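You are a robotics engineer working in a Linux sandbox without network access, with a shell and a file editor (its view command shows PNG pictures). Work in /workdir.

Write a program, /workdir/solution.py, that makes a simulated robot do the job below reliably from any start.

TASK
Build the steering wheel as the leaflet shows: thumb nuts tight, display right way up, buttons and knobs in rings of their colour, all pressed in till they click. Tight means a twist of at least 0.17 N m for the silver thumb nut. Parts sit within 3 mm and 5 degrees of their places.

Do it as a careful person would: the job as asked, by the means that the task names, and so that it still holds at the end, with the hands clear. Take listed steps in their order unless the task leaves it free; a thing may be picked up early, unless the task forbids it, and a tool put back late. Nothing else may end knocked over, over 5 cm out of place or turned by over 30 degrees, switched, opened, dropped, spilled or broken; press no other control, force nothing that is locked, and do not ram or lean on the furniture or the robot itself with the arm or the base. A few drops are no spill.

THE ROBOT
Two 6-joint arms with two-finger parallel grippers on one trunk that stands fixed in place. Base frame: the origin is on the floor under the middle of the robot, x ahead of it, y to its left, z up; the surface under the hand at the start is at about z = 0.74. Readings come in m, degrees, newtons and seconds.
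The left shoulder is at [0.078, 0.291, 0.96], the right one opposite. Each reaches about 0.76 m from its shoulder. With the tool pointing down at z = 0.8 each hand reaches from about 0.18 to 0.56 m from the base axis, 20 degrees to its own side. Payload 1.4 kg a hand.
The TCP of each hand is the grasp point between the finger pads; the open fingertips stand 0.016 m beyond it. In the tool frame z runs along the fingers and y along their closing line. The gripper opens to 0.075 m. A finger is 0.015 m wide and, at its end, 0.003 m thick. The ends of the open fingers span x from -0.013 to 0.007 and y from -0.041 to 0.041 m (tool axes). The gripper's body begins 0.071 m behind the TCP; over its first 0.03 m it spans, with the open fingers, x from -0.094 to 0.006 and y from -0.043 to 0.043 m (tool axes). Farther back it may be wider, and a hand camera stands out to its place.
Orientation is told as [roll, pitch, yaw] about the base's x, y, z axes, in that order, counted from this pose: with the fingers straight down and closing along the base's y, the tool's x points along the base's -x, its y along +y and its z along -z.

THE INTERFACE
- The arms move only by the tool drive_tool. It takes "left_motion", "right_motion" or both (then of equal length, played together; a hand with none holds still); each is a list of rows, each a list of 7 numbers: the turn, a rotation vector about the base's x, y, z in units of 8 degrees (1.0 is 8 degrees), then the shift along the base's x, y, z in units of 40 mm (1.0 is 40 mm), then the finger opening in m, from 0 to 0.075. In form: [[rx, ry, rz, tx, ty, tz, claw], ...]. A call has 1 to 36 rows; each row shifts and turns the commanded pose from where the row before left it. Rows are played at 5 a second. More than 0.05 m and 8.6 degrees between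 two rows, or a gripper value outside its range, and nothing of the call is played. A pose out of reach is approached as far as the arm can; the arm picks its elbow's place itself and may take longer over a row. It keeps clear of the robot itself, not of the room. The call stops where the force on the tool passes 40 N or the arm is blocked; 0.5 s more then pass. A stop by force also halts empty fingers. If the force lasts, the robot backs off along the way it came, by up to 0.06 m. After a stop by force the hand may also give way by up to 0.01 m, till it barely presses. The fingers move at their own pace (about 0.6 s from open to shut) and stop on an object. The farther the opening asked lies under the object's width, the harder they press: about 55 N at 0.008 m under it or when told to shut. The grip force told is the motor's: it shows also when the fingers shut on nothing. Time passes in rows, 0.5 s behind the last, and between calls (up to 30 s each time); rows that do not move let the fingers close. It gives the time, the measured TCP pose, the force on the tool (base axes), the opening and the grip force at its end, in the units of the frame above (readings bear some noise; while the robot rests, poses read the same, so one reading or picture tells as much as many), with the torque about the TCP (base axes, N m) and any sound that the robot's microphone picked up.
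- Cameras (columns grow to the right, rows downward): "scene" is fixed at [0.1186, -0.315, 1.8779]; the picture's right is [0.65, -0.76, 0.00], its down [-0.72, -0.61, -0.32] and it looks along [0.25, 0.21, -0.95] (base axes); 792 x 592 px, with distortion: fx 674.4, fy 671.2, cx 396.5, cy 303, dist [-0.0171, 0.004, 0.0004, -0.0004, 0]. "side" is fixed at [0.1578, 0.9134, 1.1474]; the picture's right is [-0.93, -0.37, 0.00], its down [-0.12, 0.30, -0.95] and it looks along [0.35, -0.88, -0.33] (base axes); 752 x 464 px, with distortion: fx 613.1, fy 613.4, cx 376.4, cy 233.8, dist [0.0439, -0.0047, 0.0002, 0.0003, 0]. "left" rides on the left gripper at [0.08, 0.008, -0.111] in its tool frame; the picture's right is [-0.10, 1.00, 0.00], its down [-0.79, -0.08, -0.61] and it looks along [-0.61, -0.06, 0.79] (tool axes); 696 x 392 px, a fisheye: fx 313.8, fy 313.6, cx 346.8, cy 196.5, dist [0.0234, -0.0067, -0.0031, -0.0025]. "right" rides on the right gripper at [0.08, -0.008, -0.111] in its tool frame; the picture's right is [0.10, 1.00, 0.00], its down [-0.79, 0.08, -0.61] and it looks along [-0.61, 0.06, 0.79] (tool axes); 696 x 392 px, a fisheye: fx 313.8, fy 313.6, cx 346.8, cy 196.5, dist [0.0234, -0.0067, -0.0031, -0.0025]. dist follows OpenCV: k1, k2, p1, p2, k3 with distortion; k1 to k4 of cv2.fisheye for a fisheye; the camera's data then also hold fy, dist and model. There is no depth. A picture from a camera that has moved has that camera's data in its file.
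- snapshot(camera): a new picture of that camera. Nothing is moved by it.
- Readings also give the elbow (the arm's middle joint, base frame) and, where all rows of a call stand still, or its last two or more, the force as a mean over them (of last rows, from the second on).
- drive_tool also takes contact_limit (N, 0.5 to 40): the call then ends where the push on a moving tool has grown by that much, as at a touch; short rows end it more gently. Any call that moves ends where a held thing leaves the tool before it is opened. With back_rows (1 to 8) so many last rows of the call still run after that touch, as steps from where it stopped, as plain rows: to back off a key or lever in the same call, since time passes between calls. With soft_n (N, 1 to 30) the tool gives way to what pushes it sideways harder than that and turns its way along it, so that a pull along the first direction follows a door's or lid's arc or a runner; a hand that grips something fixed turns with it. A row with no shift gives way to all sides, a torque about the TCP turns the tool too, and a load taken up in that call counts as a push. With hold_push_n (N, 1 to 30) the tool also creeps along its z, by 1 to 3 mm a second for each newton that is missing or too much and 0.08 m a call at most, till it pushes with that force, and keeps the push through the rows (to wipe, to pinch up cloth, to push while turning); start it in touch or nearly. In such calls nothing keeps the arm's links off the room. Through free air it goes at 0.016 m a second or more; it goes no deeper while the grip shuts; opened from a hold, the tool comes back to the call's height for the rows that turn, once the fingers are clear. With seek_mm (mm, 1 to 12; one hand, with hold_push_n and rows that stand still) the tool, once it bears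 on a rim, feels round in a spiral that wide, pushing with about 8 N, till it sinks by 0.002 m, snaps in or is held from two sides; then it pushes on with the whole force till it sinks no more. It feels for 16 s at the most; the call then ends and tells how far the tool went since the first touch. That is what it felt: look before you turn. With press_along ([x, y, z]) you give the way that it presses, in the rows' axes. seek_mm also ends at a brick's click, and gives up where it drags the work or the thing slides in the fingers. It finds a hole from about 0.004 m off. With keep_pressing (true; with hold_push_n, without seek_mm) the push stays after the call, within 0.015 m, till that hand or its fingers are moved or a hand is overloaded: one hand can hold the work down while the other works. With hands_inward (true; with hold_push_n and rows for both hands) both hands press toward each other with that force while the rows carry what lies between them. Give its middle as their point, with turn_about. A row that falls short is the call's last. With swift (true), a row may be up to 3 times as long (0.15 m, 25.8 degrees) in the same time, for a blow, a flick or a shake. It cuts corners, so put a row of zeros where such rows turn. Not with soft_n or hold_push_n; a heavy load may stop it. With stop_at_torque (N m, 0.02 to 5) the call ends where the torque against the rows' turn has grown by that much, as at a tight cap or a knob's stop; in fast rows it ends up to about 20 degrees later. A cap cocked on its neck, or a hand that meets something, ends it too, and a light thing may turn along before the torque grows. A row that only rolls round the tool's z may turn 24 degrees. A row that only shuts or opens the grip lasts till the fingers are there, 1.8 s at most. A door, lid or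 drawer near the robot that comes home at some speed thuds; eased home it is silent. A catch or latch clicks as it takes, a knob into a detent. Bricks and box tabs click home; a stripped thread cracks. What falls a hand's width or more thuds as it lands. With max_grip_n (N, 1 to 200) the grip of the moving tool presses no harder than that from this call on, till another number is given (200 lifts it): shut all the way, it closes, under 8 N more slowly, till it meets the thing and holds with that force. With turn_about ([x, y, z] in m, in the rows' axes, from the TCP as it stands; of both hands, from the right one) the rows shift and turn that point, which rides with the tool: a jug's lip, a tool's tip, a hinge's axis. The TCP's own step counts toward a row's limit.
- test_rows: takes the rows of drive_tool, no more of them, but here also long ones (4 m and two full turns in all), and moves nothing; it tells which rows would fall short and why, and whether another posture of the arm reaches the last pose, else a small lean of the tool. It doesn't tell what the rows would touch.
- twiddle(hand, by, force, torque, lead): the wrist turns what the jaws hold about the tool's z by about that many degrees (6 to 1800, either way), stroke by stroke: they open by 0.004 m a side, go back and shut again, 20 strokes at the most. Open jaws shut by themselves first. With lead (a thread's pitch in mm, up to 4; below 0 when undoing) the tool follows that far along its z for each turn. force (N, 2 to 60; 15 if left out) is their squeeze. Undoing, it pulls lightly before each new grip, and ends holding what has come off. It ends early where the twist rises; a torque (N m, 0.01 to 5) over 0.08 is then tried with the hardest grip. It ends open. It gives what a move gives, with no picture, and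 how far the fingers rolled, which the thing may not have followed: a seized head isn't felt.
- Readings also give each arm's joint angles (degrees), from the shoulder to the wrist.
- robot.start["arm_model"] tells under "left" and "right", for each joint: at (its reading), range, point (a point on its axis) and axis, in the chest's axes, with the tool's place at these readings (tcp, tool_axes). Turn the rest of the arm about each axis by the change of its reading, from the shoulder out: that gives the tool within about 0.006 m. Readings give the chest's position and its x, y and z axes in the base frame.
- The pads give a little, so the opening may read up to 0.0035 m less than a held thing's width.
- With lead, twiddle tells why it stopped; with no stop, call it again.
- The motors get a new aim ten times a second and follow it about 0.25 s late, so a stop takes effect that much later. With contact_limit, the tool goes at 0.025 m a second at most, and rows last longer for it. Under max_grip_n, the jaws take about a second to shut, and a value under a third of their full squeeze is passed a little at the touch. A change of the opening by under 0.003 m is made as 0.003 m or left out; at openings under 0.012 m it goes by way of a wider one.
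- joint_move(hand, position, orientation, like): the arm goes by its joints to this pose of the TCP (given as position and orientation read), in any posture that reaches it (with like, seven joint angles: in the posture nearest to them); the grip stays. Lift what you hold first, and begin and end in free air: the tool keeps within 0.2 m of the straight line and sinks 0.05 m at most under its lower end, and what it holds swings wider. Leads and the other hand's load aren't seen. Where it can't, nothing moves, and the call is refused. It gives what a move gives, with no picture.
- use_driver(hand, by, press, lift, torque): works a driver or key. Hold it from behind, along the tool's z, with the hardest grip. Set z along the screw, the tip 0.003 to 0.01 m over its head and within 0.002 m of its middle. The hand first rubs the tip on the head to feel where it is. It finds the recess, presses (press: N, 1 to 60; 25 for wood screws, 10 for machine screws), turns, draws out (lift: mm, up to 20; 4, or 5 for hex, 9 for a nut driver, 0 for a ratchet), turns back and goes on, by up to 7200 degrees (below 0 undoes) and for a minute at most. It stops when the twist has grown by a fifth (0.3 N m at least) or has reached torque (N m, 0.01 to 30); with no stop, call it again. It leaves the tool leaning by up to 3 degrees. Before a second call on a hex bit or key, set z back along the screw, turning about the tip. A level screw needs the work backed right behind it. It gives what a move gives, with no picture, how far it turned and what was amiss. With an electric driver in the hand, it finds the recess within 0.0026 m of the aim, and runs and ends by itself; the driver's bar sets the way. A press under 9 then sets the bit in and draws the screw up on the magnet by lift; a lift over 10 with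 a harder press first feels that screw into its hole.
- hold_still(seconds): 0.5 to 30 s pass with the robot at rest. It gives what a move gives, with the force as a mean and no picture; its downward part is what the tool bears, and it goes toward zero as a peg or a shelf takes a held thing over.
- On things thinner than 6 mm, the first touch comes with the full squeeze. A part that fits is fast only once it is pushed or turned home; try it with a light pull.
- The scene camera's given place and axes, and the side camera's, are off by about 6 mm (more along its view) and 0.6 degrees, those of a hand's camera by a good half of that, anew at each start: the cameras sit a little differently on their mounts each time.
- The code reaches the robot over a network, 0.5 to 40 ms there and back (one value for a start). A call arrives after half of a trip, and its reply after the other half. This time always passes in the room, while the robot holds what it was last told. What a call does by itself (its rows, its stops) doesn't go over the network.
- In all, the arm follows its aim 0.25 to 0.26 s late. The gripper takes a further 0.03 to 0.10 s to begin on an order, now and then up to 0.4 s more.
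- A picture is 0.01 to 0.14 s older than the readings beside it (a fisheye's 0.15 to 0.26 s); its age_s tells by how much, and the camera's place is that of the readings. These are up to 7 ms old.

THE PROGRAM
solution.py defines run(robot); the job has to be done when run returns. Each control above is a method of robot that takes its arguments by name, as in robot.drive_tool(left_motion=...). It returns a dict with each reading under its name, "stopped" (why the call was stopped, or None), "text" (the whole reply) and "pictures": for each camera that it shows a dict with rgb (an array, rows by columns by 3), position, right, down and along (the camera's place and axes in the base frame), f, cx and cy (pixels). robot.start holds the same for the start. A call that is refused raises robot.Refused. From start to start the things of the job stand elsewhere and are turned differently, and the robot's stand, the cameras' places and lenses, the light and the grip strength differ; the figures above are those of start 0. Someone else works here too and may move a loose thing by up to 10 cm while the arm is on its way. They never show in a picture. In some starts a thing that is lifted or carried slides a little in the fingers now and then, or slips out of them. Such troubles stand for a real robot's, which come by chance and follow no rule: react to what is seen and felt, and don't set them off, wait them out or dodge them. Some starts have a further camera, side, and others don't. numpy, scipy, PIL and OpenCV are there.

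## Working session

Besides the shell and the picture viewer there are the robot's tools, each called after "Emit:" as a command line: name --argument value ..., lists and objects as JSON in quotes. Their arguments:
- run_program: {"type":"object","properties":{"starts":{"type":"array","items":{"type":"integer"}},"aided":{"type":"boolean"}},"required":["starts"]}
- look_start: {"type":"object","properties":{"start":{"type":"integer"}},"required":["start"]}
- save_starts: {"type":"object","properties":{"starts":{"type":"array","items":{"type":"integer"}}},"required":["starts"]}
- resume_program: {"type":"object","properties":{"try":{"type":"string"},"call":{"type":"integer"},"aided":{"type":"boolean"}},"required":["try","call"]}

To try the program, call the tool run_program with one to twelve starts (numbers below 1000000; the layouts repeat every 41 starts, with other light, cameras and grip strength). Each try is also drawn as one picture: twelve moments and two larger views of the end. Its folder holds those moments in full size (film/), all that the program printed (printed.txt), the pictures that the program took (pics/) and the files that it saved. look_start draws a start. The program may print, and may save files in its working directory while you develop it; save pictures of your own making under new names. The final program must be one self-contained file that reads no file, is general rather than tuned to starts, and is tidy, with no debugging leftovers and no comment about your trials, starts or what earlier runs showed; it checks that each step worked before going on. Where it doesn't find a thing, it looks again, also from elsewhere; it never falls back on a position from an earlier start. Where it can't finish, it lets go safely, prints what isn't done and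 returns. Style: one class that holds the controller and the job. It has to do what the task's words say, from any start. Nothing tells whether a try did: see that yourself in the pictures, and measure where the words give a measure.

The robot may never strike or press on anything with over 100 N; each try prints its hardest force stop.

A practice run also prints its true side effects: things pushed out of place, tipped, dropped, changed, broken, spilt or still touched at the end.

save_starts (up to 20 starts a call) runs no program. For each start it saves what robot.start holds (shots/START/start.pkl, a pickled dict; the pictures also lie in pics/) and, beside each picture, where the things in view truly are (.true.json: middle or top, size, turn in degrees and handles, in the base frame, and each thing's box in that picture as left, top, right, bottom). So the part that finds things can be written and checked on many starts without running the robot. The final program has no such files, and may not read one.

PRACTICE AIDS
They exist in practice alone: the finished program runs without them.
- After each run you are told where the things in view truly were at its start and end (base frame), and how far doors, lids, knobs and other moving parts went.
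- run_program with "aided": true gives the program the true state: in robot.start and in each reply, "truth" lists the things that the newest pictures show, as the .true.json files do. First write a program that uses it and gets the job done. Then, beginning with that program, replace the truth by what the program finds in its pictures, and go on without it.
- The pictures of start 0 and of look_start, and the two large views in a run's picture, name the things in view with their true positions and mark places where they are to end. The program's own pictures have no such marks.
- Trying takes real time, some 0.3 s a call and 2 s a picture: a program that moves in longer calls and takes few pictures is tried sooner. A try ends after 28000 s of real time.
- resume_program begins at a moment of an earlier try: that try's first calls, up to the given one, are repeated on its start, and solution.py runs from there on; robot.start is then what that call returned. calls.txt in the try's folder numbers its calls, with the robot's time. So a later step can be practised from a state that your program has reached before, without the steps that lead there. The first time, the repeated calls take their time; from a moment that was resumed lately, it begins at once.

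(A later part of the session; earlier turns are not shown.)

```bash
cd /workdir && cat src/p9_steps.py
```

```text
    # ------------------------------------------------------------ taking and laying down

    def locate(self, part, aside):
        """Looks closely at a part with the hand that is to take it, and gives the plan for that."""
        if part["name"] not in self.known:
            self.search([part])
        if part["name"] not in self.known:
            raise Trouble(f"the {part['name']} is nowhere to be seen")
        way, looked = self.plan(part, aside), []
        hand = way["hand"] if way else min(HANDS, key=lambda hand: np.linalg.norm(self.centre(part) - shoulder_of(hand)))
        while hand not in looked:
            looked.append(hand)
            self.take_turn(hand)
            self.inspect(hand, part)
            way = self.plan(part, aside, hand)
            hand = way["hand"] if way else hand
        self.take_turn(hand)
        return way

    def approach(self, hand, name, hold, opening):
        """Brings the tool to just over a pose on a thing, looking at that thing on the way down."""
        def above(height):
            T = self.resting(self.things[name]) @ hold
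            return pose(height * unit(UP - T[2, 1] * T[:3, 1])) @ T

        self.opening[hand] = min(opening, WIDE_OPEN)
        self.travel(hand, above(0.045))
        for height in (0.022, 0.011):
            if not self.observe(self.snap(hand), name):
                raise Trouble(f"the {name} does not show under the fingers")
            self.sink(hand, above(height), 0.15)
        return above

    def pick(self, part, way):
        """Takes a part in the planned way, lifts it and sees how it sits in the fingers."""
        name, hand, hold = part["name"], way["hand"], self.resting(part) @ way["poses"]
        opening = float(opening_for(hold, way["widths"]))
        self.failed_holds[name].append((hand, hold))
        above = self.approach(hand, name, way["poses"], opening)
        self.sink(hand, above(0.0), force=8)
        if self.tool(hand)[2, 3] > above(0.007)[2, 3]:
            raise Trouble(f"the fingers met something beside the {name}")
        source, width = self.resting(part), self.grasp(hand, 0.0)
        in_hand = inverse(self.tool(hand)) @ source
        if not 0.8 * part["holds"]["widths"].min() - 1 * MM < width < 1.1 * way["widths"] + 3 * MM:
            self.grasp(hand, opening)
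            raise Trouble(f"the fingers did not shut on the {name}")
        self.believe(name, in_hand, spread_of(1.5, 1.5, 1.5, 2, 3, 2), hand)
        self.held = {"hand": hand, "part": part, "width": width, "taken at": self.tool(hand), "square": False}
        if source[2, 3] > TABLE + 0.018 and "blocks" in part:
            self.blocks.append(box_around(carry(source, at_height(part["blocks"], 0) * MM), heading(source[:3, 0])))
        self.rise(hand, 0.035, 0.3)
        self.held["width"] = self.reading[hand + "_grip_width"]
        view, square = self.snap(hand), squared(part, in_hand, self.held["width"])
        if square is not None:
            to_beat = -1.0 if alike(part, in_hand, square) else self.measure(view, name)["merit"] - 0.1
            self.believe(name, square, spread_of(1.5, 1.0, 1.5, 1.5, 3, 1.5), hand)
            self.held["square"] = self.measure(view, name)["merit"] > to_beat
        if not self.held["square"]:
            self.believe(name, in_hand, spread_of(1.5, 1.5, 1.5, 3, 3, 3), hand)
        self.observe(view, name, SLIDE if self.held["square"] else spread_of(3, 3, 3, 12, 12, 12))
        self.failed_holds[name].pop()

    def drag(self, part):
        """Draws a part that no hand can take into easier reach, with the shut fingers on its top."""
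        name, T = part["name"], self.resting(part)
        hand, start, move, end = self.plan_drag(part)
        self.take_turn(hand)
        above = self.approach(hand, name, inverse(T) @ start, 0.0)
        self.sink(hand, above(-0.012), 0.08, 5)
        self.glide(hand, pose(move) @ self.tool(hand), 0.1, 1.0, hold_push_n=6, press_along=[0, 0, -1])
        self.rise(hand, 0.04)
        self.believe(name, end, spread_of(20, 20, 3, 5, 5, 20))

    def load_at(self, T, height=0.0):
        """The tool's pose that puts the held part this high over the pose T."""
        return shift(z=height) @ T @ inverse(self.value[self.held["part"]["name"]])

    def let_go(self, T):
        """The held part is at T from now on."""
        self.believe(self.held["part"]["name"], T, spread_of(3, 3, 3, 3, 3, 5), anchor=self.held["hand"] + " fingers")
        self.held = None

    def release(self, T):
        hand, width = self.held["hand"], self.held["width"]
        self.let_go(T)
        self.grasp(hand, width + 0.011)
        self.rise(hand, 0.04)

    def lay_down(self, place):
        """Sets the held part down at this pose, by feel."""
        hand, name = self.held["hand"], self.held["part"]["name"]
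        self.travel(hand, self.load_at(place, 0.03))
        self.observe(self.snap(hand), name, SLIDE)
        self.sink(hand, self.load_at(place, 0.012))
        self.sink(hand, self.load_at(place, -0.004), 0.06, 3)
        self.release(place)

    # ------------------------------------------------------------ seating

    def see_base(self, view):
        return self.observe(view, self.base(), spread_of(0.6, 0.6, 0.3, 0.2, 0.2, 0.5))

    def look_at_work(self, hand):
        """Measures the held part and the work in one view, and tells whether the work showed."""
        view, name = self.snap(hand), self.held["part"]["name"]
        self.loosen(name, spread_of(0.2, 0.1, 0.2, 0.2, 0.4, 0.2))
        self.observe(view, name, SLIDE)
        return self.see_base(view)

    def height_over_seat(self):
        """How high the held part is seen over its seat; the arm may be bent by a load, so nothing is learnt from it."""
        hand, part = self.held["hand"], self.held["part"]
        value, spread = dict(self.value), self.spread.copy()
        self.loosen(hand + " play", np.eye(6) * PLAY ** 2)
        self.look_at_work(hand)
        height = self.where(part["name"])[2, 3] - self.seat_of(part)[2, 3]
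        self.value, self.spread = value, spread
        return height

    def insert(self):
        """Brings the held part over its seat and lets it find its way in."""
        hand, part, clicks = self.held["hand"], self.held["part"], self.clicks
        depth, proud = part["depth"], max(part["proud"], overhang(self.load_way())[0] * (part["kind"] != "plate"))
        twist = spin("z", part["turns"][self.seating_costs(hand, part, self.load_way(), self.obstacles()).argmin()])

        def above(height):
            return self.load_at(self.seat_of(part) @ twist, height)

        def is_in():
            return self.clicks > clicks or self.height_over_seat() < proud + min(3.5 * MM, 0.55 * (depth - proud))

        self.travel(hand, above(depth + 0.04))
        self.brought.add(part["name"])
        for width in (4, 6, 8):
            seen = self.look_at_work(hand)
            for height in (0.018, 0.009):
                self.sink(hand, above(depth + height), 0.15)
                seen |= self.look_at_work(hand)
            if not seen:
                self.distrust(hand)
                raise Trouble(f"the seat of the {part['name']} does not show")
            self.sink(hand, above(depth + 0.004), 0.05)
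            self.sink(hand, above(proud - 0.004), 0.08, 4)
            if is_in():
                return
            self.push(hand, 8, 2, seek_mm=width)
            if is_in():
                return
            self.push(hand, 2)
            self.rise(hand, max(above(depth + 0.025)[2, 3] - self.tool(hand)[2, 3], 0.005), 0.15)
        raise Trouble(f"the {part['name']} does not go in")

    def seat(self):
        """Seats the held part, and presses it home at once if the hold suits that."""
        hand, part, clicks = self.held["hand"], self.held["part"], self.clicks
        self.insert()
        for force in (20, 30):
            if part["kind"] in CLICKING and self.clicks == clicks and self.tool(hand)[2, 2] < -0.86:
                self.push(hand, force)
        if self.clicks > clicks:
            self.clicked.add(part["name"])
        self.push(hand, 2)
        self.release(self.where(part["name"]))
        return hand

    def seen_at_seat(self, hand, part):
        """How far a part is seen from its seat, in the room's axes; None where it does not show there."""
        view = self.snap(hand)
        self.see_base(view)
        view["camera"], seat = self.where(hand + " camera"), self.seat_of(part)
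        screens, doubt = self.screens(view, part["name"]), spread_of(0.6, 0.6, 4, 1.5, 1.5, 1)
        fits = [fit_shape(view, part["shape"], seat, doubt, screens, 6, shift(z=z) @ seat) for z in np.arange(0, 0.013, 0.003)]
        fit = max(fits, key=lambda fit: fit["share"])
        return step_between(seat, fit["pose"]) if fit["share"] > 0.45 and fit["count"] > 15 else None

    def confirm(self, hand, part, slack=3 * MM):
        """Counts a part as seated if it is seen down at its seat, from where the hand is or from elsewhere."""
        name, point = part["name"], self.seat_of(part)[:3, 3]
        if name in self.seated:
            self.seated.remove(name)
        self.known.add(name)
        self.believe(name, self.seat_of(part), spread_of(0.5, 0.5, 0.5, 0.3, 0.3, 1), anchor=self.base())
        for yaw in (None, 50, -50):
            if yaw is not None:
                self.look_at(hand, point, yaw, 20, 0.17 + np.linalg.norm(corners_of(part["shape"]), axis=1).max())
            off = self.seen_at_seat(hand, part)
            if off is not None and off[2] < part["proud"] + slack:
                self.believe(name, nudge(self.seat_of(part), off), spread_of(0.5, 0.5, 0.5, 0.3, 0.3, 1), anchor=self.base())
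                self.seated.append(name)
                return
        self.clicked.discard(name)
        raise Trouble(f"the {name} does not sit at its seat")

    def press_home(self, part):
        """Presses on a seated part with the shut fingers until it clicks, and gives the hand that did."""
        point, clicks = self.seat_of(part)[:3, 3] + corners_of(part["shape"])[:, 2].max() * UP, self.clicks
        leans = touching(tool_pose((0, 0, 0), *combinations(ANY_TURN, range(-12, 51, 6))))
        way = {"poses": leans, "widths": np.zeros(len(leans))}
        costs = {hand: self.costs(hand, pose([point + 4 * MM * UP]), way, self.obstacles(), 0.0)[0] + 3 * leans[:, 2, 2]
                 + 0.2 * (hand in self.parked) for hand in HANDS}
        hand = min(HANDS, key=lambda hand: costs[hand].min())
        if costs[hand].min() == np.inf:
            raise Trouble(f"no hand can press the {part['name']}")
        on_base = inverse(self.where(self.base())) @ pose(point) @ leans[costs[hand].argmin()]
        self.take_turn(hand)
        above = self.approach(hand, self.base(), on_base, 0.0)
        self.sink(hand, above(-0.006), 0.08, 4)
        for force in (18, 30):
            if self.clicks == clicks:
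                self.push(hand, force)
        if self.clicks == clicks:
            self.drive(hand, [shift(z=-depth * MM) @ self.aim[hand] for depth in range(3, 31, 3)], 1.0)
        if self.clicks > clicks:
            self.clicked.add(part["name"])
        self.rise(hand, 0.045)
        return hand

    # ------------------------------------------------------------ tightening

    def plan_strokes(self, part):
        """The hand, its hold on a nut that is on its stud, and the yaws between which it can turn that nut."""
        boxes, options = self.obstacles([part["name"]]), []
        for hand, hold in itertools.product(HANDS, holds([((0, 0), 0, 22, 0)], [4], range(2, 57, 4))["poses"]):
            place = pose(self.seat_of(part)[:3, 3])
            yaws = heading(place[:3, 3] - shoulder_of(hand)) + np.arange(-115, 116, 5)
            free = self.ease(hand, place @ spin("z", yaws) @ hold, 0.036, boxes) > 0.4
            for good, run in itertools.groupby(zip(yaws, free), lambda pair: pair[1]):
                span = [yaw for yaw, _ in run]
                merit = min(span[-1] - span[0], 180) + 200 * -hold[2, 2] - 30 * (hand in self.parked)
                if good and span[-1] - span[0] >= 20:
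                    middle, half = np.mean(span), min(span[-1] - span[0], 180) / 2
                    options.append((merit, hand, hold, middle + half, middle - half))
        if not options:
            raise Trouble(f"no hand can turn the {part['name']}")
        return max(options, key=lambda option: option[0])[1:]

    def tighten(self, part):
        """Runs a nut down stroke by stroke, and tightens it until it holds well over the twist that is asked."""
        hand, hold, first, last = self.plan_strokes(part)
        rate, squeeze, yaw, turned = 14 * min(1.0, 0.1 / (0.06 + 0.22 * np.linalg.norm(hold[:2, 2]))), 0.018, (first + last) / 2, 0.0

        def at(angle):
            return pose(self.seat_of(part)[:3, 3]) @ spin("z", angle) @ hold

        def swing(start, end, opening, wait, pace=rate, trust=0.0, **options):
            self.opening[hand] = opening
            shares = np.r_[np.zeros(wait), eased(abs(end - start) / pace), [1.0] * (trust > 0)]
            self.drive(hand, [self.told_for(hand, at(start + share * (end - start))) for share in shares], trust, swift=True, **options)
            return start + wrap(heading(self.tool(hand)[:3, 1]) - heading(at((start + end) / 2)[:3, 1])) + (end - start) / 2

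        def twists(opening, enough=np.inf):
            """The twists at the wrist after each of some short steps."""
            steps, found = np.linspace(*(first + last) / 2 + np.array([1, -1]) * min(20, (first - last) / 2), 5), []
            swing(yaw, steps[0], 0.036, 1, trust=0.4)
            for start, end in zip(steps, steps[1:]):
                reached = swing(start, end, opening, 3 * (not found), 5)
                found.append(self.reading[hand + "_torque"][2])
                if found[-1] > enough:
                    break
            return reached, max(found)

        self.take_turn(hand)
        self.approach(hand, self.base(), inverse(self.where(self.base())) @ at(yaw), 0.036)
        self.sink(hand, at(yaw))
        yaw, idle = twists(0.036)
        while turned < 11 * 360:
            swing(yaw, first, 0.036, 1, trust=0.4)
            yaw = swing(first, last, squeeze, 2, stop_at_torque=0.3)
            turned += max(first - yaw, 20)
            squeeze += np.clip((self.reading[hand + "_gripper_force"] - 24) * 0.07 * MM, -0.5 * MM, 0.5 * MM)
            if self.reading["stopped"] or turned > 6.3 * 360:
                yaw, twist = twists(squeeze - 3.5 * MM, idle + 0.3)
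                if twist > idle + 0.3:
                    break
        self.grasp(hand, 0.036)
        self.rise(hand, 0.04)
        self.confirm(hand, part)
        if turned >= 11 * 360 or self.value[part["name"]][2, 3] > self.seat_of(part)[2, 3] + 2.5 * MM:
            raise Trouble(f"the {part['name']} is not tight")

    # ------------------------------------------------------------ the job

    def recover(self):
        """Gets the hands clear, and lays down what they hold."""
        for hand in HANDS:
            if hand not in self.parked:
                self.rise(hand, 0.04)
        if self.held:
            try:
                place = self.plan_load(True)
            except Trouble:
                place = self.held["taken at"] @ self.value[self.held["part"]["name"]]
            self.lay_down(place)

    def advance(self, part, aside):
        """Moves a part on by one step: within reach, to a better place, or to its seat and fast."""
        name = part["name"]
        if name not in self.seated:
            way = self.locate(part, aside)
            if np.linalg.norm(self.where(name)[:3, 3] - self.seat_of(part)[:3, 3]) < part["proud"] + 3 * MM:
                hand = min(HANDS, key=lambda hand: hand in self.parked)
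            elif way is None:
                return self.drag(part)
            else:
                self.pick(part, way)
                place = self.plan_load(aside)
                if place is not None:
                    return self.lay_down(place)
                hand = self.seat()
            self.confirm(hand, part)
        if part["kind"] == "nut":
            self.tighten(part)
        elif part["kind"] in CLICKING and name not in self.clicked:
            self.confirm(self.press_home(part), part)
            if name not in self.clicked:
                raise Trouble(f"the {name} did not click")
        self.done.append(name)

    def work_on(self, part, aside=False):
        """Advances a part and tells whether that went well; if not, gets ready for another try."""
        try:
            self.advance(part, aside)
            return True
        except (Trouble, self.robot.Refused) as trouble:
            print(f"Trying again: {trouble}.")
        for _ in range(3):
            try:
                self.recover()
                break
            except (Trouble, self.robot.Refused):
                continue
        return False

    def survey(self):
        self.search(self.fixtures + self.parts)
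        if "jig" not in self.known:
            raise Trouble("the jig is nowhere to be seen")
        corners = np.concatenate([carry(self.where(name), corners_of(self.things[name]["shape"])) for name in self.known])
        among = np.zeros(self.bare.shape, np.uint8)
        cv2.fillConvexPoly(among, cv2.convexHull(((corners - GRID[0, 0])[:, :2] / GRID_STEP).astype(np.int32)), 1)
        self.bare &= among > 0

    def build(self):
        self.survey()
        for part in self.parts[1:]:
            for _ in range(4):
                if part["name"] not in self.known or not self.is_hemmed_in(part):
                    break
                self.work_on(part, aside=True)
        for _, step in itertools.groupby(self.parts, lambda part: part["name"] if part["kind"] == "plate" else part["kind"]):
            waiting = [(part, 9) for part in step]
            while waiting:
                part, tries = waiting.pop(0)
                went_well = self.work_on(part)
                if part["name"] not in self.done:
                    if not tries:
                        raise Trouble(f"the {part['name']} could not be fitted")
                    waiting.insert(0 if went_well else len(waiting), (part, tries - 1))

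    def run(self):
        try:
            self.build()
        except (Trouble, self.robot.Refused) as trouble:
            print(f"Stopped: {trouble}.")
        if self.held:
            self.release(self.where(self.held["part"]["name"]))
        for hand in HANDS:
            self.park(hand)
        missing = [part["name"] for part in self.parts if part["name"] not in self.done]
        print("Not done: " + ", ".join(missing) + "." if missing else "The steering wheel is built.")


def run(robot):
    WheelBuilder(robot).run()
```

```bash
cd /workdir && cat src/p7_core.py
```

```text
# ---------------------------------------------------------------- the controller and the job

PLAY, PLAY_MEMORY, BACKLASH = math.radians(0.35), math.radians(60), math.radians(0.12)
DETOUR = 0.7


def spread_of(*deviations):
    """A pose's covariance from three deviations in mm and three in degrees."""
    return np.diag(np.r_[np.array(deviations[:3]) * MM, np.radians(deviations[3:])] ** 2)


FIT_NOISE = spread_of(0.25, 0.25, 0.25, 0.12, 0.12, 0.12)
SLIDE = spread_of(4, 0.7, 4, 2, 9, 3)


def lever(point, origin):
    """Turns a step about origin into the same step about point."""
    matrix = np.eye(6)
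    matrix[:3, 3:] = np.cross(np.eye(3), point - origin).T
    return matrix


def upright(T):
    U, _, V = np.linalg.svd(T[:3, :3])
    return pose(T[:3, 3], U @ V)


def eased(length):
    """The shares of a way of this length after each row; no row goes farther than 1, and the first and last go less."""
    count = 1
    while True:
        speeds = np.minimum(np.minimum(np.arange(1, count + 1) / 2.0, np.arange(count, 0, -1) / 4.0), 1.0)
        if speeds.sum() >= length:
            return np.cumsum(speeds) / speeds.sum()
        count += 1


def row_length(step):
    return max(np.linalg.norm(step[:3]) / 0.04, math.degrees(np.linalg.norm(step[3:])) / 8, 1e-6)


class Trouble(Exception):
    """A step did not come off."""


class WheelBuilder:
    """Keeps one Kalman filter over the arms' errors, the cameras' mounts and the things' poses, and does the job."""

    def __init__(self, robot):
        self.robot, self.reading = robot, robot.start
        self.fixtures, self.parts = make_fixtures(), make_parts()
        self.things = {item["name"]: item for item in self.fixtures + self.parts}
        self.known, self.seated, self.done, self.blocks = set(), [], [], []
        self.parked, self.calibrated, self.brought, self.clicked = set(), set(), set(), set()
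        self.bare = np.zeros(GRID.shape[:2], bool)
        self.failed_holds, self.false_places = ({name: [] for name in self.things} for _ in range(2))
        self.held, self.clicks, self.random = None, 0, np.random.default_rng(0)
        self.opening = {hand: min(max(self.reading[hand + "_grip_width"], 0.0), WIDE_OPEN) for hand in HANDS}
        self.value, self.carrier, self.slot, self.spread = {}, {}, {}, np.zeros((0, 0))
        self.told_mount, self.angles, self.aim = {}, {}, {}
        for hand in HANDS:
            told = told_tool(self.reading, hand)
            self.angles[hand], self.aim[hand] = arm_angles(hand, told), told
            self.told_mount[hand] = inverse(told) @ upright(told_camera(self.reading["pictures"][hand]))
            self.believe(hand + " offset", np.zeros(6), np.eye(6) * math.radians(2.0) ** 2)
            self.believe(hand + " play", np.zeros(6), np.eye(6) * PLAY ** 2)
            self.believe(hand + " camera", self.told_mount[hand], spread_of(3.5, 2.5, 4, 0.3, 0.3, 0.3), hand)
            self.believe(hand + " fingers", np.eye(4), spread_of(0.1, 0.1, 0.1, 0.05, 0.05, 0.05), hand)

    # ------------------------------------------------------------ what is believed

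    def believe(self, name, value, spread, carrier=None, anchor=None):
        """Starts afresh on six unknowns: joint errors, or a pose in the room or in the carrier's tool frame.
        A pose with an anchor is known against that one."""
        if name not in self.slot:
            self.slot[name] = slice(len(self.spread), len(self.spread) + 6)
            self.spread = np.pad(self.spread, (0, 6))
        rows = self.sensitivity(anchor, value[:3, 3]) if anchor else np.zeros((6, len(self.spread)))
        slot, shared = self.slot[name], rows @ self.spread
        self.spread[slot, :], self.spread[:, slot] = shared, shared.T
        self.spread[slot, slot] = shared @ rows.T + spread
        self.value[name], self.carrier[name] = value, carrier

    def loosen(self, name, spread):
        self.spread[self.slot[name], self.slot[name]] += spread

    def joint_error(self, hand):
        return self.value[hand + " offset"] + self.value[hand + " play"]

    def tool(self, hand):
        return arm_pose(hand, self.angles[hand] + self.joint_error(hand))[0]

    def base(self):
        """The thing that the seats are measured from."""
        return "wheel plate" if "wheel plate" in self.seated else "jig"

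    def seat_of(self, part):
        return self.value[self.base()] @ inverse(self.things[self.base()].get("seat", np.eye(4))) @ part["seat"]

    def where(self, name):
        if name in self.seated:
            return self.seat_of(self.things[name])
        carrier = self.carrier[name]
        return self.value[name] if carrier is None else self.tool(carrier) @ self.value[name]

    def resting(self, part):
        """Where a part is; a round one that lies is taken to have its x downward."""
        T = self.where(part["name"])
        return T @ spin("z", heading(-T[2, :2]) * lies(part, T))

    def centre(self, item):
        return carry(self.where(item["name"]), middle_of(item))

    def sensitivity(self, name, point):
        """How all the unknowns move a point that rides on this pose."""
        rows, carrier = np.zeros((6, len(self.spread))), self.carrier[name]
        frame = np.eye(3)
        if carrier is not None:
            tool, axes = arm_pose(carrier, self.angles[carrier] + self.joint_error(carrier))
            joints = np.array([np.r_[np.cross(axis, point - origin), axis] for origin, axis in axes]).T
            rows[:, self.slot[carrier + " offset"]] = rows[:, self.slot[carrier + " play"]] = joints
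            frame = tool[:3, :3]
        rows[:, self.slot[name]] = lever(point, self.where(name)[:3, 3]) @ np.kron(np.eye(2), frame)
        return rows

    def take_reading(self, reply):
        self.reading = reply
        self.clicks += sum(str(reply.get("heard")).count(sound) for sound in ("snap", "click"))
        for hand in HANDS:
            self.follow(hand, told_tool(reply, hand))

    def follow(self, hand, told):
        """The arm is now read at this pose; the farther it went, the less is known of the play in its joints."""
        angles = arm_angles(hand, told)
        moved = np.maximum(abs(angles - self.angles[hand]) - math.radians(0.1), 0.0)
        kept, slot = math.exp(-np.linalg.norm(moved) / PLAY_MEMORY), self.slot[hand + " play"]
        self.value[hand + " play"] = self.value[hand + " play"] * kept
        self.spread[slot, :] *= kept
        self.spread[:, slot] *= kept
        self.loosen(hand + " play", np.diag((1 - kept ** 2) * PLAY ** 2 + np.minimum(moved, BACKLASH) ** 2))
        self.angles[hand] = angles

    # ------------------------------------------------------------ measuring in pictures

    def snap(self, camera):
        picture = self.robot.snapshot(camera=camera)["pictures"][camera]
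        if camera in HANDS:
            self.follow(camera, upright(told_camera(picture)) @ inverse(self.told_mount[camera]))
        elif camera + " camera" not in self.value:
            self.believe(camera + " camera", upright(told_camera(picture)), spread_of(7, 7, 10, 0.6, 0.6, 0.6))
        return {**make_view(picture, self.where(camera + " camera"), self.own_solids(camera)), "name": camera}

    def own_solids(self, camera):
        """The parts of the robot that may stand in a camera's way."""
        solids = []
        for hand in HANDS:
            tool, axes = arm_pose(hand, self.angles[hand] + self.joint_error(hand))
            solids += moved_shape(tool, gripper_solids(self.reading[hand + "_grip_width"]))
            if hand != camera:
                solids += link_solids(axes) + moved_shape(tool, [prism(rectangle(-94, 103, -45, 45), -190, -90)])
        return solids

    def screens(self, view, but=None):
        """The planes of the solids that may hide a thing from a view's camera."""
        found = [] if but == view["name"] + " fingers" else [body["planes"] for body in self.own_solids(view["name"])]
        for name in sorted(self.known - {but}):
            found += screens_of(self.things[name]["shape"], self.where(name))
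        return found

    def relation(self, view, name):
        """How the unknowns move a thing against a view's camera, and the covariance of that."""
        point = self.where(name)[:3, 3]
        rows = self.sensitivity(name, point) - self.sensitivity(view["name"] + " camera", point)
        return rows, rows @ self.spread @ rows.T + spread_of(0.05, 0.05, 0.05, 0.02, 0.02, 0.02)

    def measure(self, view, name, shape=None, tries=0):
        """Fits a thing's edges to a view within what is known of it, beginning there and at so many random poses around."""
        T, view["camera"] = self.where(name), self.where(view["name"] + " camera")
        (rows, doubt), screens = self.relation(view, name), self.screens(view, name)
        distance = np.linalg.norm(T[:3, 3] - view["camera"][:3, 3])
        reach = int(np.clip(2.5 * math.sqrt(np.trace(doubt[:3, :3])) * view["picture"]["f"] / distance, 5, 26))
        starts = [nudge(T, step) for step in [np.zeros(6), *self.random.multivariate_normal(np.zeros(6), doubt, tries)]]
        fits = [fit_shape(view, shape or self.things[name]["shape"], T, doubt, screens, reach, start) for start in starts]
        most = max(fit["count"] for fit in fits)
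        for fit in fits:
            step, whole = step_between(T, fit["pose"]), min(fit["count"] / (0.85 * most), 1.0) if fit["count"] >= 20 else 0.0
            fit.update(rows=rows, doubt=doubt, step=step, merit=fit["share"] * whole - 0.004 * step @ np.linalg.solve(doubt, step))
        return max(fits, key=lambda fit: fit["merit"])

    def accept(self, fit):
        """Lets a fit correct all that is believed."""
        rows, doubt, information = fit["rows"], fit["doubt"], fit["information"]
        tempered = np.linalg.solve(np.eye(6) + information @ FIT_NOISE, information)
        surprise = np.linalg.solve(np.eye(6) + information @ FIT_NOISE, (inverse(doubt) + information) @ fit["step"])
        damping, gain = inverse(np.eye(6) + tempered @ doubt), self.spread @ rows.T
        change = gain @ damping @ surprise
        self.spread = self.spread - gain @ damping @ tempered @ gain.T
        self.spread = (self.spread + self.spread.T) / 2
        for name, slot in self.slot.items():
            value = self.value[name]
            self.value[name] = value + change[slot] if value.ndim == 1 else nudge(value, change[slot])

    def observe(self, view, name, slack=np.zeros((6, 6)), least=0.45, shape=None):
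        """Measures a thing and, if enough of its edges are found, believes the result. It may have moved by the slack."""
        fit = self.measure(view, name, shape)
        if fit["merit"] < 0.85 and fit["count"]:
            self.loosen(name, slack)
            wider = self.measure(view, name, shape, 12)
            if wider["merit"] > max(fit["merit"] + 0.08, least):
                fit = wider
            else:
                self.loosen(name, -slack)
        if fit["merit"] > least:
            self.accept(fit)
        return fit["merit"] > least

    # ------------------------------------------------------------ finding things

    def tops(self):
        names = [name for name in self.things if name in self.known and (name in self.seated or "seat" not in self.things[name])]
        return [(self.where(name), self.things[name]["top"]) for name in names if "top" in self.things[name]]

    def sockets(self, item):
        """Where a part may stand in holes: on a board, or at its seat once it has been brought there."""
        return [self.where(board["name"]) @ T for board in self.fixtures if board["name"] in self.known
                for kind, T in board.get("sockets", ()) if kind == item.get("kind")] + (
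            [self.seat_of(item) @ shift(z=item["proud"] / 2)] if item["name"] in self.brought else [])

    def is_hidden(self, view, item, T, screens):
        point = carry(T, middle_of(item))[None]
        return any(hidden(view["camera"][:3, 3], point, planes, 0.0)[0] or (planes @ np.r_[point[0], 1]).max() < 1.5 * MM for planes in screens)

    def candidates(self, view, item, near=None):
        """The poses that a thing may have in a view, each with a score for its colours and its edges."""
        view["camera"] = self.where(view["name"] + " camera")
        screens, found = self.screens(view, item["name"]), []
        blind = screens_of(self.things["leaflet"]["shape"], self.where("leaflet")) if "leaflet" in self.known else ()
        for option in sightings(view, item, self.tops() if "seat" in item else (), self.sockets(item), near, blind):
            rivals = sum(other["rest"] == option["rest"] for other in found)
            if (len(found) < 10 or rivals < 3) and not self.is_hidden(view, item, option["pose"], screens):
                reach = 10 if near else 6
                fit = fit_shape(view, item["shape"], option["pose"], spread_of(3, 3, 0.1, 0.1, 0.1, 4), screens, reach)
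                found.append({**option, **fit, "item": item, "score": option["paint"] * (0.5 + 0.5 * min(fit["share"], 1.0))})
        return found

    def spot(self, view, items):
        """Looks for these things in a view and believes those that show clearly, the large ones first."""
        before = {item["name"]: self.where(item["name"])[:3, 3] for item in items if item["name"] in self.value}

        def rank(option):
            stayed = np.linalg.norm(option["pose"][:3, 3] - before.get(option["item"]["name"], 0.0)) < 0.025
            return -option["score"] * (1.3 if stayed else 1.0)

        for _, group in itertools.groupby(items, lambda item: (item.get("kind") is None, item.get("kind") == "plate")):
            for best in sorted((option for item in group for option in self.candidates(view, item)), key=rank):
                item, T = best["item"], best["pose"]
                if (best["score"] > 0.4 and item["name"] not in self.known and not self.is_hidden(view, item, T, self.screens(view))
                        and all(np.linalg.norm(T[:3, 3] - false) > 0.025 for false in self.false_places[item["name"]])):
                    self.note(view, best)

    def note(self, view, sighting):
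        name, tilt = sighting["item"]["name"], 9 if lies(sighting["item"], sighting["pose"]) else 0.2
        self.believe(name, sighting["pose"], spread_of(25, 25, 0.4, tilt, tilt, 9))
        self.known.add(name)
        rows, doubt = self.relation(view, name)
        firm = sighting["information"] + inverse(spread_of(3, 3, 3, 30, 30, 30))
        self.accept({"rows": rows, "doubt": doubt, "information": firm, "step": np.zeros(6)})

    def look_at(self, hand, target, yaw=0.0, pitch=10.0, distance=0.2):
        """A view of a point from the hand's camera, taken as nearly from this way and distance as the arm can."""
        yaws, pitches, distances = combinations(range(-120, 121, 15), range(-20, 61, 10), distance * np.array([1, 1.2, 1.5, 2]))
        leans = tool_pose((0, 0, 0), heading(target - shoulder_of(hand)) + yaws, pitches)
        cameras = leans @ self.value[hand + " camera"]
        poses = pose(target - unit(cameras[:, :3, 2] - 0.25 * cameras[:, :3, 1]) * distances[:, None] - cameras[:, :3, 3]) @ leans
        ease = self.ease(hand, shift(z=-0.02) @ poses, WIDE_OPEN, self.obstacles())
        cost = ((yaws - yaw) / 40) ** 2 + ((pitches - pitch) / 35) ** 2 + ((distances - distance) / 0.08) ** 2 + 100 * np.maximum(0.5 - ease, 0)
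        self.opening[hand] = WIDE_OPEN
        if ease[cost.argmin()] > 0:
            self.travel(hand, poses[cost.argmin()])
        return self.snap(hand)

    def take_turn(self, hand):
        """Makes room for this hand and, the first time, learns its errors from several views of the work."""
        self.park(other(hand))
        if hand not in self.calibrated and "jig" in self.known:
            for yaw, pitch, distance in ((0, 0, 0.3), (45, 20, 0.24), (80, -10, 0.28), (0, 35, 0.22), (-45, 20, 0.24), (-80, -10, 0.26)):
                view = self.look_at(hand, carry(self.where("jig"), (0, -0.025, 0.03)), yaw, pitch, distance)
                self.observe(view, hand + " fingers", least=0.3, shape=finger_edges(self.reading[hand + "_grip_width"]))
                if self.observe(view, self.base()):
                    self.calibrated.add(hand)

    def distrust(self, hand):
        """Has this hand learn its errors anew."""
        self.calibrated.discard(hand)
        self.loosen(hand + " offset", np.eye(6) * math.radians(0.7) ** 2)

    def views_of_the_bench(self):
        """Views that show the whole bench between them: from above with the arms aside, then from the hands."""
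        for hand in HANDS:
            self.park(hand)
        yield self.snap("scene")
        for hand in HANDS:
            self.take_turn(hand)
            for angle, reach in ((30, 0.4), (0, 0.55), (-30, 0.5), (-45, 0.33), (-5, 0.3)):
                target = shoulder_of(hand) * (1, 1, 0) + carry(spin("z", angle * side_of(hand)), (reach, 0, TABLE))
                yield self.look_at(hand, target, 0, 0, 0.33)
                if angle == 0:
                    yield self.snap("scene")

    def search(self, items):
        """Looks all over the bench until these things are found."""
        self.known -= {item["name"] for item in items}
        for view in self.views_of_the_bench():
            self.spot(view, [item for item in items if item["name"] not in self.known])
            if view["name"] == "scene":
                bench = (seen_at(view, colours_of(view)["bench"], GRID) > 0.5).astype(np.uint8)
                self.bare |= cv2.morphologyEx(bench, cv2.MORPH_CLOSE, np.ones((25, 25))) > 0
            if all(item["name"] in self.known for item in items):
                return
        for item in items:
            self.false_places[item["name"]].clear()

    def inspect(self, hand, part):
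        """Looks closely at a part until two views agree on it, and at what is around it."""
        name, target = part["name"], self.centre(part)
        distance = 0.19 + np.linalg.norm(corners_of(part["shape"]), axis=1).max()
        polls = [[{"pose": self.where(name), "score": 0.15}]]
        self.known.discard(name)

        def votes(option):
            return [max((other["score"] for other in poll if alike(part, other["pose"], option["pose"])), default=0.0) for poll in polls]

        for yaw in (40, -40, 0, 80):
            view = self.look_at(hand, target, yaw, 10, distance)
            for item in self.fixtures[1:3] + [self.things[self.base()]]:
                if item["name"] in self.known and np.linalg.norm(self.centre(item) - target) < 0.2:
                    self.observe(view, item["name"], least=0.6)
            polls.append(self.candidates(view, part, (target, 0.13)))
            best = max(polls[-1], key=lambda option: sum(votes(option)) + option["score"] / 10, default={"score": 0.0})
            if best["score"] > 0.4:
                if not (name in self.known and alike(part, best["pose"], self.where(name)) and self.observe(view, name)):
                    self.note(view, best)
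                target = self.centre(part)
                if sum(vote > 0.4 for vote in votes(best)) > 1:
                    break
        if name not in self.known:
            self.false_places[name].append(target)
            raise Trouble(f"the {name} is not where it was")
        for item in self.parts:
            if item["name"] in self.known - {name, *self.seated} and np.linalg.norm(self.centre(item) - target) < 0.07:
                self.observe(view, item["name"], least=0.6)
```

```bash
cd /workdir && cat src/p6_find.py && cat src/p3_vision.py
```

```text
# ---------------------------------------------------------------- finding things by their colours
# A tint is the logarithm of brightness, of red over green and of green over blue, less those of the bench.

TINT_AXES = np.array([[1 / 3, 1, 0], [1 / 3, -1, 1], [1 / 3, 0, -1]], np.float32)
TINTS = {"bench": ((-0.1, 0, 0), (0.35, 0.04, 0.06)), "wood": ((-0.2, 0.17, 0.22), (0.3, 0.07, 0.1)),
         "white": ((0.12, -0.075, -0.17), (0.3, 0.05, 0.07)), "grey": ((-0.6, -0.14, -0.28), (0.3, 0.08, 0.12)),
         "black": ((-1.1, -0.07, -0.19), (0.3, 0.08, 0.12)), "screen": ((0, -0.2, -0.06), (0.35, 0.06, 0.09)),
         "red": ((-0.75, 0.95, -0.08), (0.35, 0.25, 0.15)), "yellow": ((-0.5, 0.14, 0.88), (0.35, 0.1, 0.25)),
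         "green": ((-0.68, -0.69, 0.33), (0.35, 0.25, 0.2)),
         "orange": ((-0.53, 0.51, 0.44), (0.35, 0.14, 0.18)), "blue": ((-0.57, -0.45, -0.73), (0.35, 0.16, 0.2)),
         "purple": ((-0.59, 0.38, -0.95), (0.35, 0.18, 0.28))}
IN_SOCKET, SOCKET_ODDS = -1, 1.25
GRID_STEP = 3 * MM
GRID = np.stack(np.meshgrid(np.arange(-0.05, 0.95, GRID_STEP), np.arange(-0.9, 0.7, GRID_STEP), [TABLE]), -1)[:, :, 0]


def seen_at(view, image, points):
    """What an image of the view holds at these points of the room."""
    return sample(image, to_pixels(view["picture"], carry(inverse(view["camera"]), points)))


def tints_of(view):
    tints = np.log(view["image"] + 0.03) @ TINT_AXES
    points = GRID[40:-60:4, 70:-60:4]
    samples = seen_at(view, tints, points).reshape(-1, 3)
    areas = seen_at(view, view["open"], points).ravel() / np.linalg.norm(points.reshape(-1, 3) - view["camera"][:3, 3], axis=1) ** 3
    bench = np.array([-0.55, 0.13, 0.3])
    for width in (2.0, 1.5, 1.0, 0.7, 0.5, 0.5):
        weights = areas * np.exp(-0.5 * (((samples - bench) / (width * np.array([0.3, 0.04, 0.06]))) ** 2).sum(1)) + 1e-30
        bench = weights @ samples / weights.sum()
    return tints - bench.astype(np.float32)


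def colours_of(view):
    """For each colour, an image of how surely each pixel shows it."""
    if "colours" not in view:
        tints = tints_of(view)
        likeness = {name: np.exp(-0.5 * (((tints - mean) / width) ** 2).sum(2)) for name, (mean, width) in TINTS.items()}
        total = sum(likeness.values()) + 0.01
        maps = {name: (view["open"] * image / total).astype(np.float32) for name, image in likeness.items()}
        maps["dark"] = np.clip(-2.5 * tints[..., 0] - 0.6, 0, 1) * (maps["grey"] + maps["black"] + maps["bench"] + maps["white"])
        maps["paper"] = maps["white"] + maps["grey"] / 2
        maps["rubber"] = maps["grey"] + maps["black"]
        golden = np.clip((cv2.GaussianBlur(tints[..., 1], (0, 0), 1.0) - 0.09) / 0.06, 0, 1) / 2
        maps["gold"], maps["yellow"] = maps["yellow"] * (0.5 + golden), maps["yellow"] * (1 - golden)
        view["colours"] = maps
    return view["colours"]


def paint_score(view, item, poses, floors, grounds):
    """How well a view shows a thing's colours at these poses, on floors of these heights and colours."""
    def project(points):
        points = carry(poses, points)
        return to_pixels(view["picture"], carry(inverse(view["camera"]), points)), points[..., 2] > floors[:, None]

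    colours, matching, seen, whole = colours_of(view), 0.0, 1e-6, 1e-6
    for points, colour, weight in item["paint"]:
        pixels, showing = project(points)
        weights = showing * weight / len(points)
        matching += (sample(colours[colour], pixels) * weights).sum(1)
        seen, whole = seen + (sample(view["open"], pixels) * weights).sum(1), whole + weights.sum(1)
    pixels, _ = project(item["halo"])
    around, ground = sample(view["open"], pixels).sum(1) + 1e-6, sample(colours["bench"], pixels).sum(1)
    for colour in set(grounds) - {"bench"}:
        ground += sample(colours[colour], pixels).sum(1) * (grounds == colour)
    spill = sample(colours[item["paint"][0][1]], pixels).sum(1) / around
    in_sight = np.minimum(np.minimum(seen / whole, around / pixels.shape[1]) / 0.55, 1.0)
    return (matching / seen - spill) * np.minimum(0.5 + ground / around, 1.0) * in_sight ** 0.7


def blobs(view, item, size, near, screens):
    """The places a little over the bench behind which a patch of the thing's colour and size shows."""
    points, cells = GRID + 0.012 * UP, size / GRID_STEP
    flat = seen_at(view, colours_of(view)[item["paint"][0][1]], points)
    strength = cv2.GaussianBlur(flat, (0, 0), 0.35 * cells) - cv2.GaussianBlur(flat, (0, 0), 0.9 * cells)
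    peaks = (strength >= cv2.dilate(strength, np.ones((int(cells) | 1,) * 2))) & (strength > 0.04)
    if near is not None:
        peaks &= np.linalg.norm(points[..., :2] - near[0][:2], axis=2) < near[1] + size
    places = points[peaks][np.argsort(-strength[peaks])]
    for planes in screens:
        places = places[~hidden(view["camera"][:3, 3], places, planes, 0.0)]
    return places[:12]


def top_under(point, tops):
    """The height and the colour of what lies under a point."""
    found = [(T[2, 3] + height * MM, colour) for T, (outline, height, colour) in tops
             if cv2.pointPolygonTest(outline.astype(np.float32), tuple(carry(inverse(T), point)[:2] / MM), False) >= 0]
    return max(found, default=(TABLE, "bench"))


def first_guesses(view, item, places, tops):
    """A thing in all its rests and turns on the lines of sight to these places: pose, floor, its colour, and rest."""
    eye, guesses = view["camera"][:3, 3], []
    for place, (rest, resting) in itertools.product(places, enumerate(item["rests"])):
        centre = carry(resting, middle_of(item))
        yaws = (0,) if is_round(item) and abs(resting[2, 2]) > 0.99 else ANY_TURN
        for floor in {TABLE, *(T[2, 3] + top[1] * MM for T, top in tops)}:
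            point = eye + (place - eye) * (floor + centre[2] - eye[2]) / (place[2] - eye[2])
            height, ground = top_under(point, tops)
            if height == floor:
                guesses += [(shift(*point[:2], floor) @ spin("z", yaw) @ shift(*-centre[:2]) @ resting,
                             floor, item.get("ground", ground), rest) for yaw in yaws]
    return guesses


def sightings(view, item, tops=(), sockets=(), near=None, screens=()):
    """The likeliest poses of a thing in a view, best first: it rests on the bench or on a top, or stands in a socket."""
    middle, size = middle_of(item), np.linalg.norm(item["halo"] - item["halo"].mean(0), axis=1).mean()
    guesses = first_guesses(view, item, blobs(view, item, size, near, screens), tops)
    guesses += [(T, T[2, 3], top_under(T[:3, 3], tops)[1], IN_SOCKET) for T in sockets]
    if not guesses:
        return []
    poses, floors, grounds, rests = (np.array(column) for column in zip(*guesses))
    axes = np.concatenate([np.zeros((1, 3)), np.eye(3), -np.eye(3)])
    rounds = [(np.array(list(itertools.product(np.linspace(-0.7, 0.7, 5 if size > 0.06 else 0), np.linspace(-0.7, 0.7, 5), [0]))
                        + [(0, 0, 0)]), 0.1)]
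    rounds += [(axes * stride, min(0.04 / stride, 0.7)) for stride in np.geomspace(0.25, 0.02, 16)]
    for (moves, alike), keep in zip(rounds, np.geomspace(240, 30, len(rounds)).astype(int)):
        tried = np.repeat(poses[:, None], len(moves), axis=1)
        pivots, free = poses[:, :3, :3] @ middle, (rests != IN_SOCKET) | (moves.max() < 0.06)
        across = unit(poses[:, :3, 1] * (1, 1, 0))
        for index, (x, y, yaw) in enumerate(moves):
            twist = turn(UP * yaw)
            tried[free, index, :3, :3] = twist @ poses[free, :3, :3]
            tried[free, index, :3, 3] += (pivots - pivots @ twist.T + size * (x * np.cross(across, UP) + y * across))[free]
        scores = paint_score(view, item, tried.reshape(-1, 4, 4), floors.repeat(len(moves)), grounds.repeat(len(moves)))
        scores = scores.reshape(len(poses), -1) * np.array(item["odds"] + [SOCKET_ODDS])[rests, None]
        order = np.argsort(-scores.max(1))[:2 * keep]
        poses, scores = tried[order, scores.argmax(1)[order]], scores.max(1)[order]
        floors, grounds, rests = floors[order], grounds[order], rests[order]
        centres = poses[:, :3, :3] @ middle + poses[:, :3, 3]
        same = (np.linalg.norm(centres[:, None] - centres, axis=2) < size / 3) & (rests[:, None] == rests)
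        same &= np.einsum("aij,bij->ab", poses[:, :3, :3], poses[:, :3, :3]) > 1 + 2 * math.cos(alike)
        order = np.flatnonzero(~np.tril(same, -1).any(1))[:keep]
        poses, scores, floors, grounds, rests = poses[order], scores[order], floors[order], grounds[order], rests[order]
    return [{"pose": T, "paint": score, "rest": rest} for T, score, rest in zip(poses, scores, rests) if score > 0.25]


# ---------------------------------------------------------------- pictures

def to_pixels(picture, points):
    """Pixels of points that are given in the camera's frame."""
    x, y, z = np.moveaxis(np.asarray(points, float), -1, 0)
    k = picture.get("dist", np.zeros(5))
    if picture.get("model") == "fisheye":
        radius = np.hypot(x, y) + 1e-12
        angle = np.minimum(np.arctan2(radius, z), 1.45)
        a2 = angle * angle
        scale = angle * (1 + a2 * (k[0] + a2 * (k[1] + a2 * (k[2] + a2 * k[3])))) / radius
        u, v = x * scale, y * scale
    else:
        a, b = x / np.maximum(z, 1e-3), y / np.maximum(z, 1e-3)
        r2 = np.minimum(a * a + b * b, 2.0)
        scale = 1 + r2 * (k[0] + r2 * (k[1] + r2 * k[4]))
        u = a * scale + 2 * k[2] * a * b + k[3] * (r2 + 2 * a * a)
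        v = b * scale + k[2] * (r2 + 2 * b * b) + 2 * k[3] * a * b
    return np.stack([picture["f"] * u + picture["cx"], picture.get("fy", picture["f"]) * v + picture["cy"]], -1)


def told_camera(picture):
    return pose(picture["position"], np.array([picture["right"], picture["down"], picture["along"]], float).T)


def in_picture(picture, pixels, border=3):
    rows, columns = picture["rgb"].shape[:2]
    u, v = pixels[..., 0], pixels[..., 1]
    inside = (u > border) & (v > border) & (u < columns - 1 - border) & (v < rows - 1 - border)
    if picture.get("model") == "fisheye":
        inside &= np.hypot(u - picture["cx"], v - picture["cy"]) < 0.485 * columns - border
    return inside


def sample(image, pixels):
    flat = pixels.reshape(pixels.shape[0], -1, 2).astype(np.float32)
    values = cv2.remap(image, flat[..., 0], flat[..., 1], cv2.INTER_LINEAR, borderMode=cv2.BORDER_REPLICATE)
    return values.reshape(pixels.shape[:-1] + image.shape[2:])


def along_loop(loop, spacing):
    """Evenly spaced points on a closed polygon, and their directions."""
    edges = np.roll(loop, -1, axis=0) - loop
    lengths = np.linalg.norm(edges, axis=1)
    ends = np.cumsum(lengths)
    count = max(int(ends[-1] / spacing), 8)
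    run = (np.arange(count) + 0.5) * ends[-1] / count
    which = np.searchsorted(ends, run)
    directions = edges[which] / lengths[which, None]
    return loop[which] + directions * (run - ends[which] + lengths[which])[:, None], directions


def hidden(eye, points, planes, margin):
    """Which points lie behind the convex solid with these planes, grown by margin."""
    room = margin - planes[:, :3] @ eye - planes[:, 3]
    slope = (points - eye) @ planes[:, :3].T
    with np.errstate(divide="ignore", invalid="ignore"):
        crossing = room / slope
    enter = np.where(slope < 0, crossing, 0.0).max(1)
    leave = np.where(slope >= 0, crossing, np.inf).min(1)
    distance = np.linalg.norm(points - eye, axis=1)
    return (enter < leave) & (enter < 1 - 2.5 * max(margin, 0) / distance)


def visible_edges(shape, eye):
    """Points on the edges of a shape that an eye (in its frame) sees: place, direction and contrast."""
    found = []
    for feature in shape:
        kind, corners = feature["kind"], feature["points"]
        if feature["contrast"] is None:
            continue
        spacing = np.linalg.norm(corners.mean(0) - eye) * feature["spacing"]
        if kind == "solid":
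            look = unit(corners.mean(0) - eye)
            across = unit(np.cross(look, np.eye(3)[np.argmin(abs(look))]))
            rays = corners - eye
            flat = np.stack([rays @ across, rays @ np.cross(across, look)], 1) / np.maximum(rays @ look, 1e-3)[:, None]
            points, directions = along_loop(corners[ConvexHull(flat).vertices], spacing)
        else:
            points, directions = along_loop(corners, spacing)
            if np.cross(corners, np.roll(corners, -1, axis=0)).sum(0) @ (eye - corners.mean(0)) < 0:
                continue
            if kind == "wall":
                facing = np.einsum("ij,ij->i", np.cross(directions, UP), eye - points) > 0
                points = points - np.outer(facing * feature["depth"], UP)
        keep = np.ones(len(points), bool)
        for other in shape:
            if other["kind"] == "solid" and other is not feature:
                keep &= ~hidden(eye, points, other["planes"], -0.4 * MM)
        found.append((points[keep], directions[keep], np.broadcast_to(feature["contrast"], (keep.sum(), 2, 3))))
    if not found:
        return np.zeros((0, 3)), np.zeros((0, 3)), np.zeros((0, 2, 3))
    return tuple(np.concatenate(column) for column in zip(*found))


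def edge_table(view, shape, T, screens, reach):
    """Searches across each visible edge of a shape at pose T for steps of the expected contrast.

    Gives how each edge point moves across its edge with the pose and with a swelling of all outlines
    (pixels), and the offsets and weights of the steps that were found.
    """
    picture, to_camera = view["picture"], inverse(view["camera"])
    eye = view["camera"][:3, 3]
    points, directions, contrast = visible_edges(shape, carry(inverse(T), eye))
    points, directions = carry(T, points), directions @ T[:3, :3].T
    pixels = to_pixels(picture, carry(to_camera, points))
    keep = in_picture(picture, pixels, 4)
    for planes in screens:
        keep &= ~hidden(eye, points, planes, 1.2 * MM)
    points, directions, contrast, pixels = points[keep], directions[keep], contrast[keep], pixels[keep]
    if len(points) < 6:
        return None
    rate = np.stack([to_pixels(picture, carry(to_camera, points + 1e-5 * axis)) - pixels for axis in np.eye(3)], 2) / 1e-5
    tangent = unit(np.einsum("ijk,ik->ij", rate, directions))
    outward = np.stack([-tangent[:, 1], tangent[:, 0]], 1)
    push = np.einsum("ij,ijk->ik", outward, rate)
    jacobian = np.column_stack([push, np.cross(points - T[:3, 3], push), np.ones(len(points))])
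    run = np.arange(-reach - 2, reach + 3)
    spots = pixels[:, None] + run[None, :, None] * outward[:, None]
    colours = sum(sample(view["image"], spots + side * tangent[:, None]) for side in (-1.2, 0, 1.2)) / 3
    steepness = np.linalg.norm(colours[:, 2:] - colours[:, :-2], axis=2)
    before, here, after = steepness[:, :-2], steepness[:, 1:-1], steepness[:, 2:]
    peak = (here > before) & (here >= after) & in_picture(picture, spots[:, 2:-2], 2)
    offsets = run[2:-2] + np.clip(0.5 * (before - after) / np.minimum(before - 2 * here + after, -1e-9), -0.5, 0.5)
    logs = np.log(colours + 0.04)
    strength = np.einsum("ijk,ilk->ijl", logs[:, :-4] - logs[:, 4:], contrast).max(2)
    weights = peak * np.clip(1.4 * strength - 0.4, 0, 1)
    return {"jacobian": jacobian, "offsets": offsets, "weights": weights, "points": points,
            "pixels": pixels, "outward": outward, "keep": keep}


def settle_edges(table, prior, lag, widths):
    """The pose step that lays the edges on their likeliest steps, in ever narrower windows."""
    jacobian, step = table["jacobian"], np.zeros(7)
    swelling = np.diag([0, 0, 0, 0, 0, 0, 1.0])
    for width in widths:
        misses = table["offsets"] - (jacobian @ step)[:, None]
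        belief = table["weights"] * np.exp(-0.5 * (misses / width) ** 2)
        total = belief.sum(1)
        trust = total / (total + 0.15)
        aims = (belief * table["offsets"]).sum(1) / (total + 1e-9)
        weight = trust / max(width, 1.0) ** 2
        information = jacobian.T @ (jacobian * weight[:, None]) + swelling
        step = np.linalg.solve(information + np.pad(prior, (0, 1)), jacobian.T @ (weight * aims) + np.r_[prior @ lag, 0])
    information = information[:6, :6] - np.outer(information[:6, 6], information[6, :6]) / information[6, 6]
    return step[:6], information, trust


def fit_shape(view, shape, T, spread, screens=(), reach=8, start=None):
    """Fits a shape to a picture; T is where it is expected, and spread the covariance of that.

    Gives the pose, what the picture tells of it, and the share of the edge points that were found.
    """
    prior = inverse(spread)
    fitted = T if start is None else start
    for span in (reach, max(reach // 2, 3), 3):
        table = edge_table(view, shape, fitted, screens, span)
        if table is None:
            return {"pose": T, "information": np.zeros((6, 6)), "share": 0.0, "count": 0}
        widths = np.geomspace(max(span / 2.5, 0.8), 0.8, 6)
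        step, information, trust = settle_edges(table, prior, step_between(fitted, T), widths)
        fitted = nudge(fitted, step)
    return {"pose": fitted, "information": information, "share": float(trust.mean() / 0.85), "count": len(trust)}


def make_view(picture, camera, solids=()):
    """A picture with its camera's pose, and a mask of the pixels that these solids leave open."""
    image = np.asarray(picture["rgb"], np.float32) / 255
    mask = in_picture(picture, np.stack(np.indices(image.shape[:2])[::-1], -1)).astype(np.float32)
    for body in solids:
        corners = carry(inverse(camera), body["points"])
        points = np.linspace(corners[:, None], corners[None], 6).reshape(-1, 3)
        if (points[:, 2] > 0.02).any():
            pixels = to_pixels(picture, points[points[:, 2] > 0.02])
            cv2.fillConvexPoly(mask, cv2.convexHull(np.clip(pixels, -5000, 5000).round().astype(np.int32)), 0)
    return {"picture": picture, "camera": camera, "open": mask, "image": cv2.GaussianBlur(image, (0, 0), 0.6)}
```

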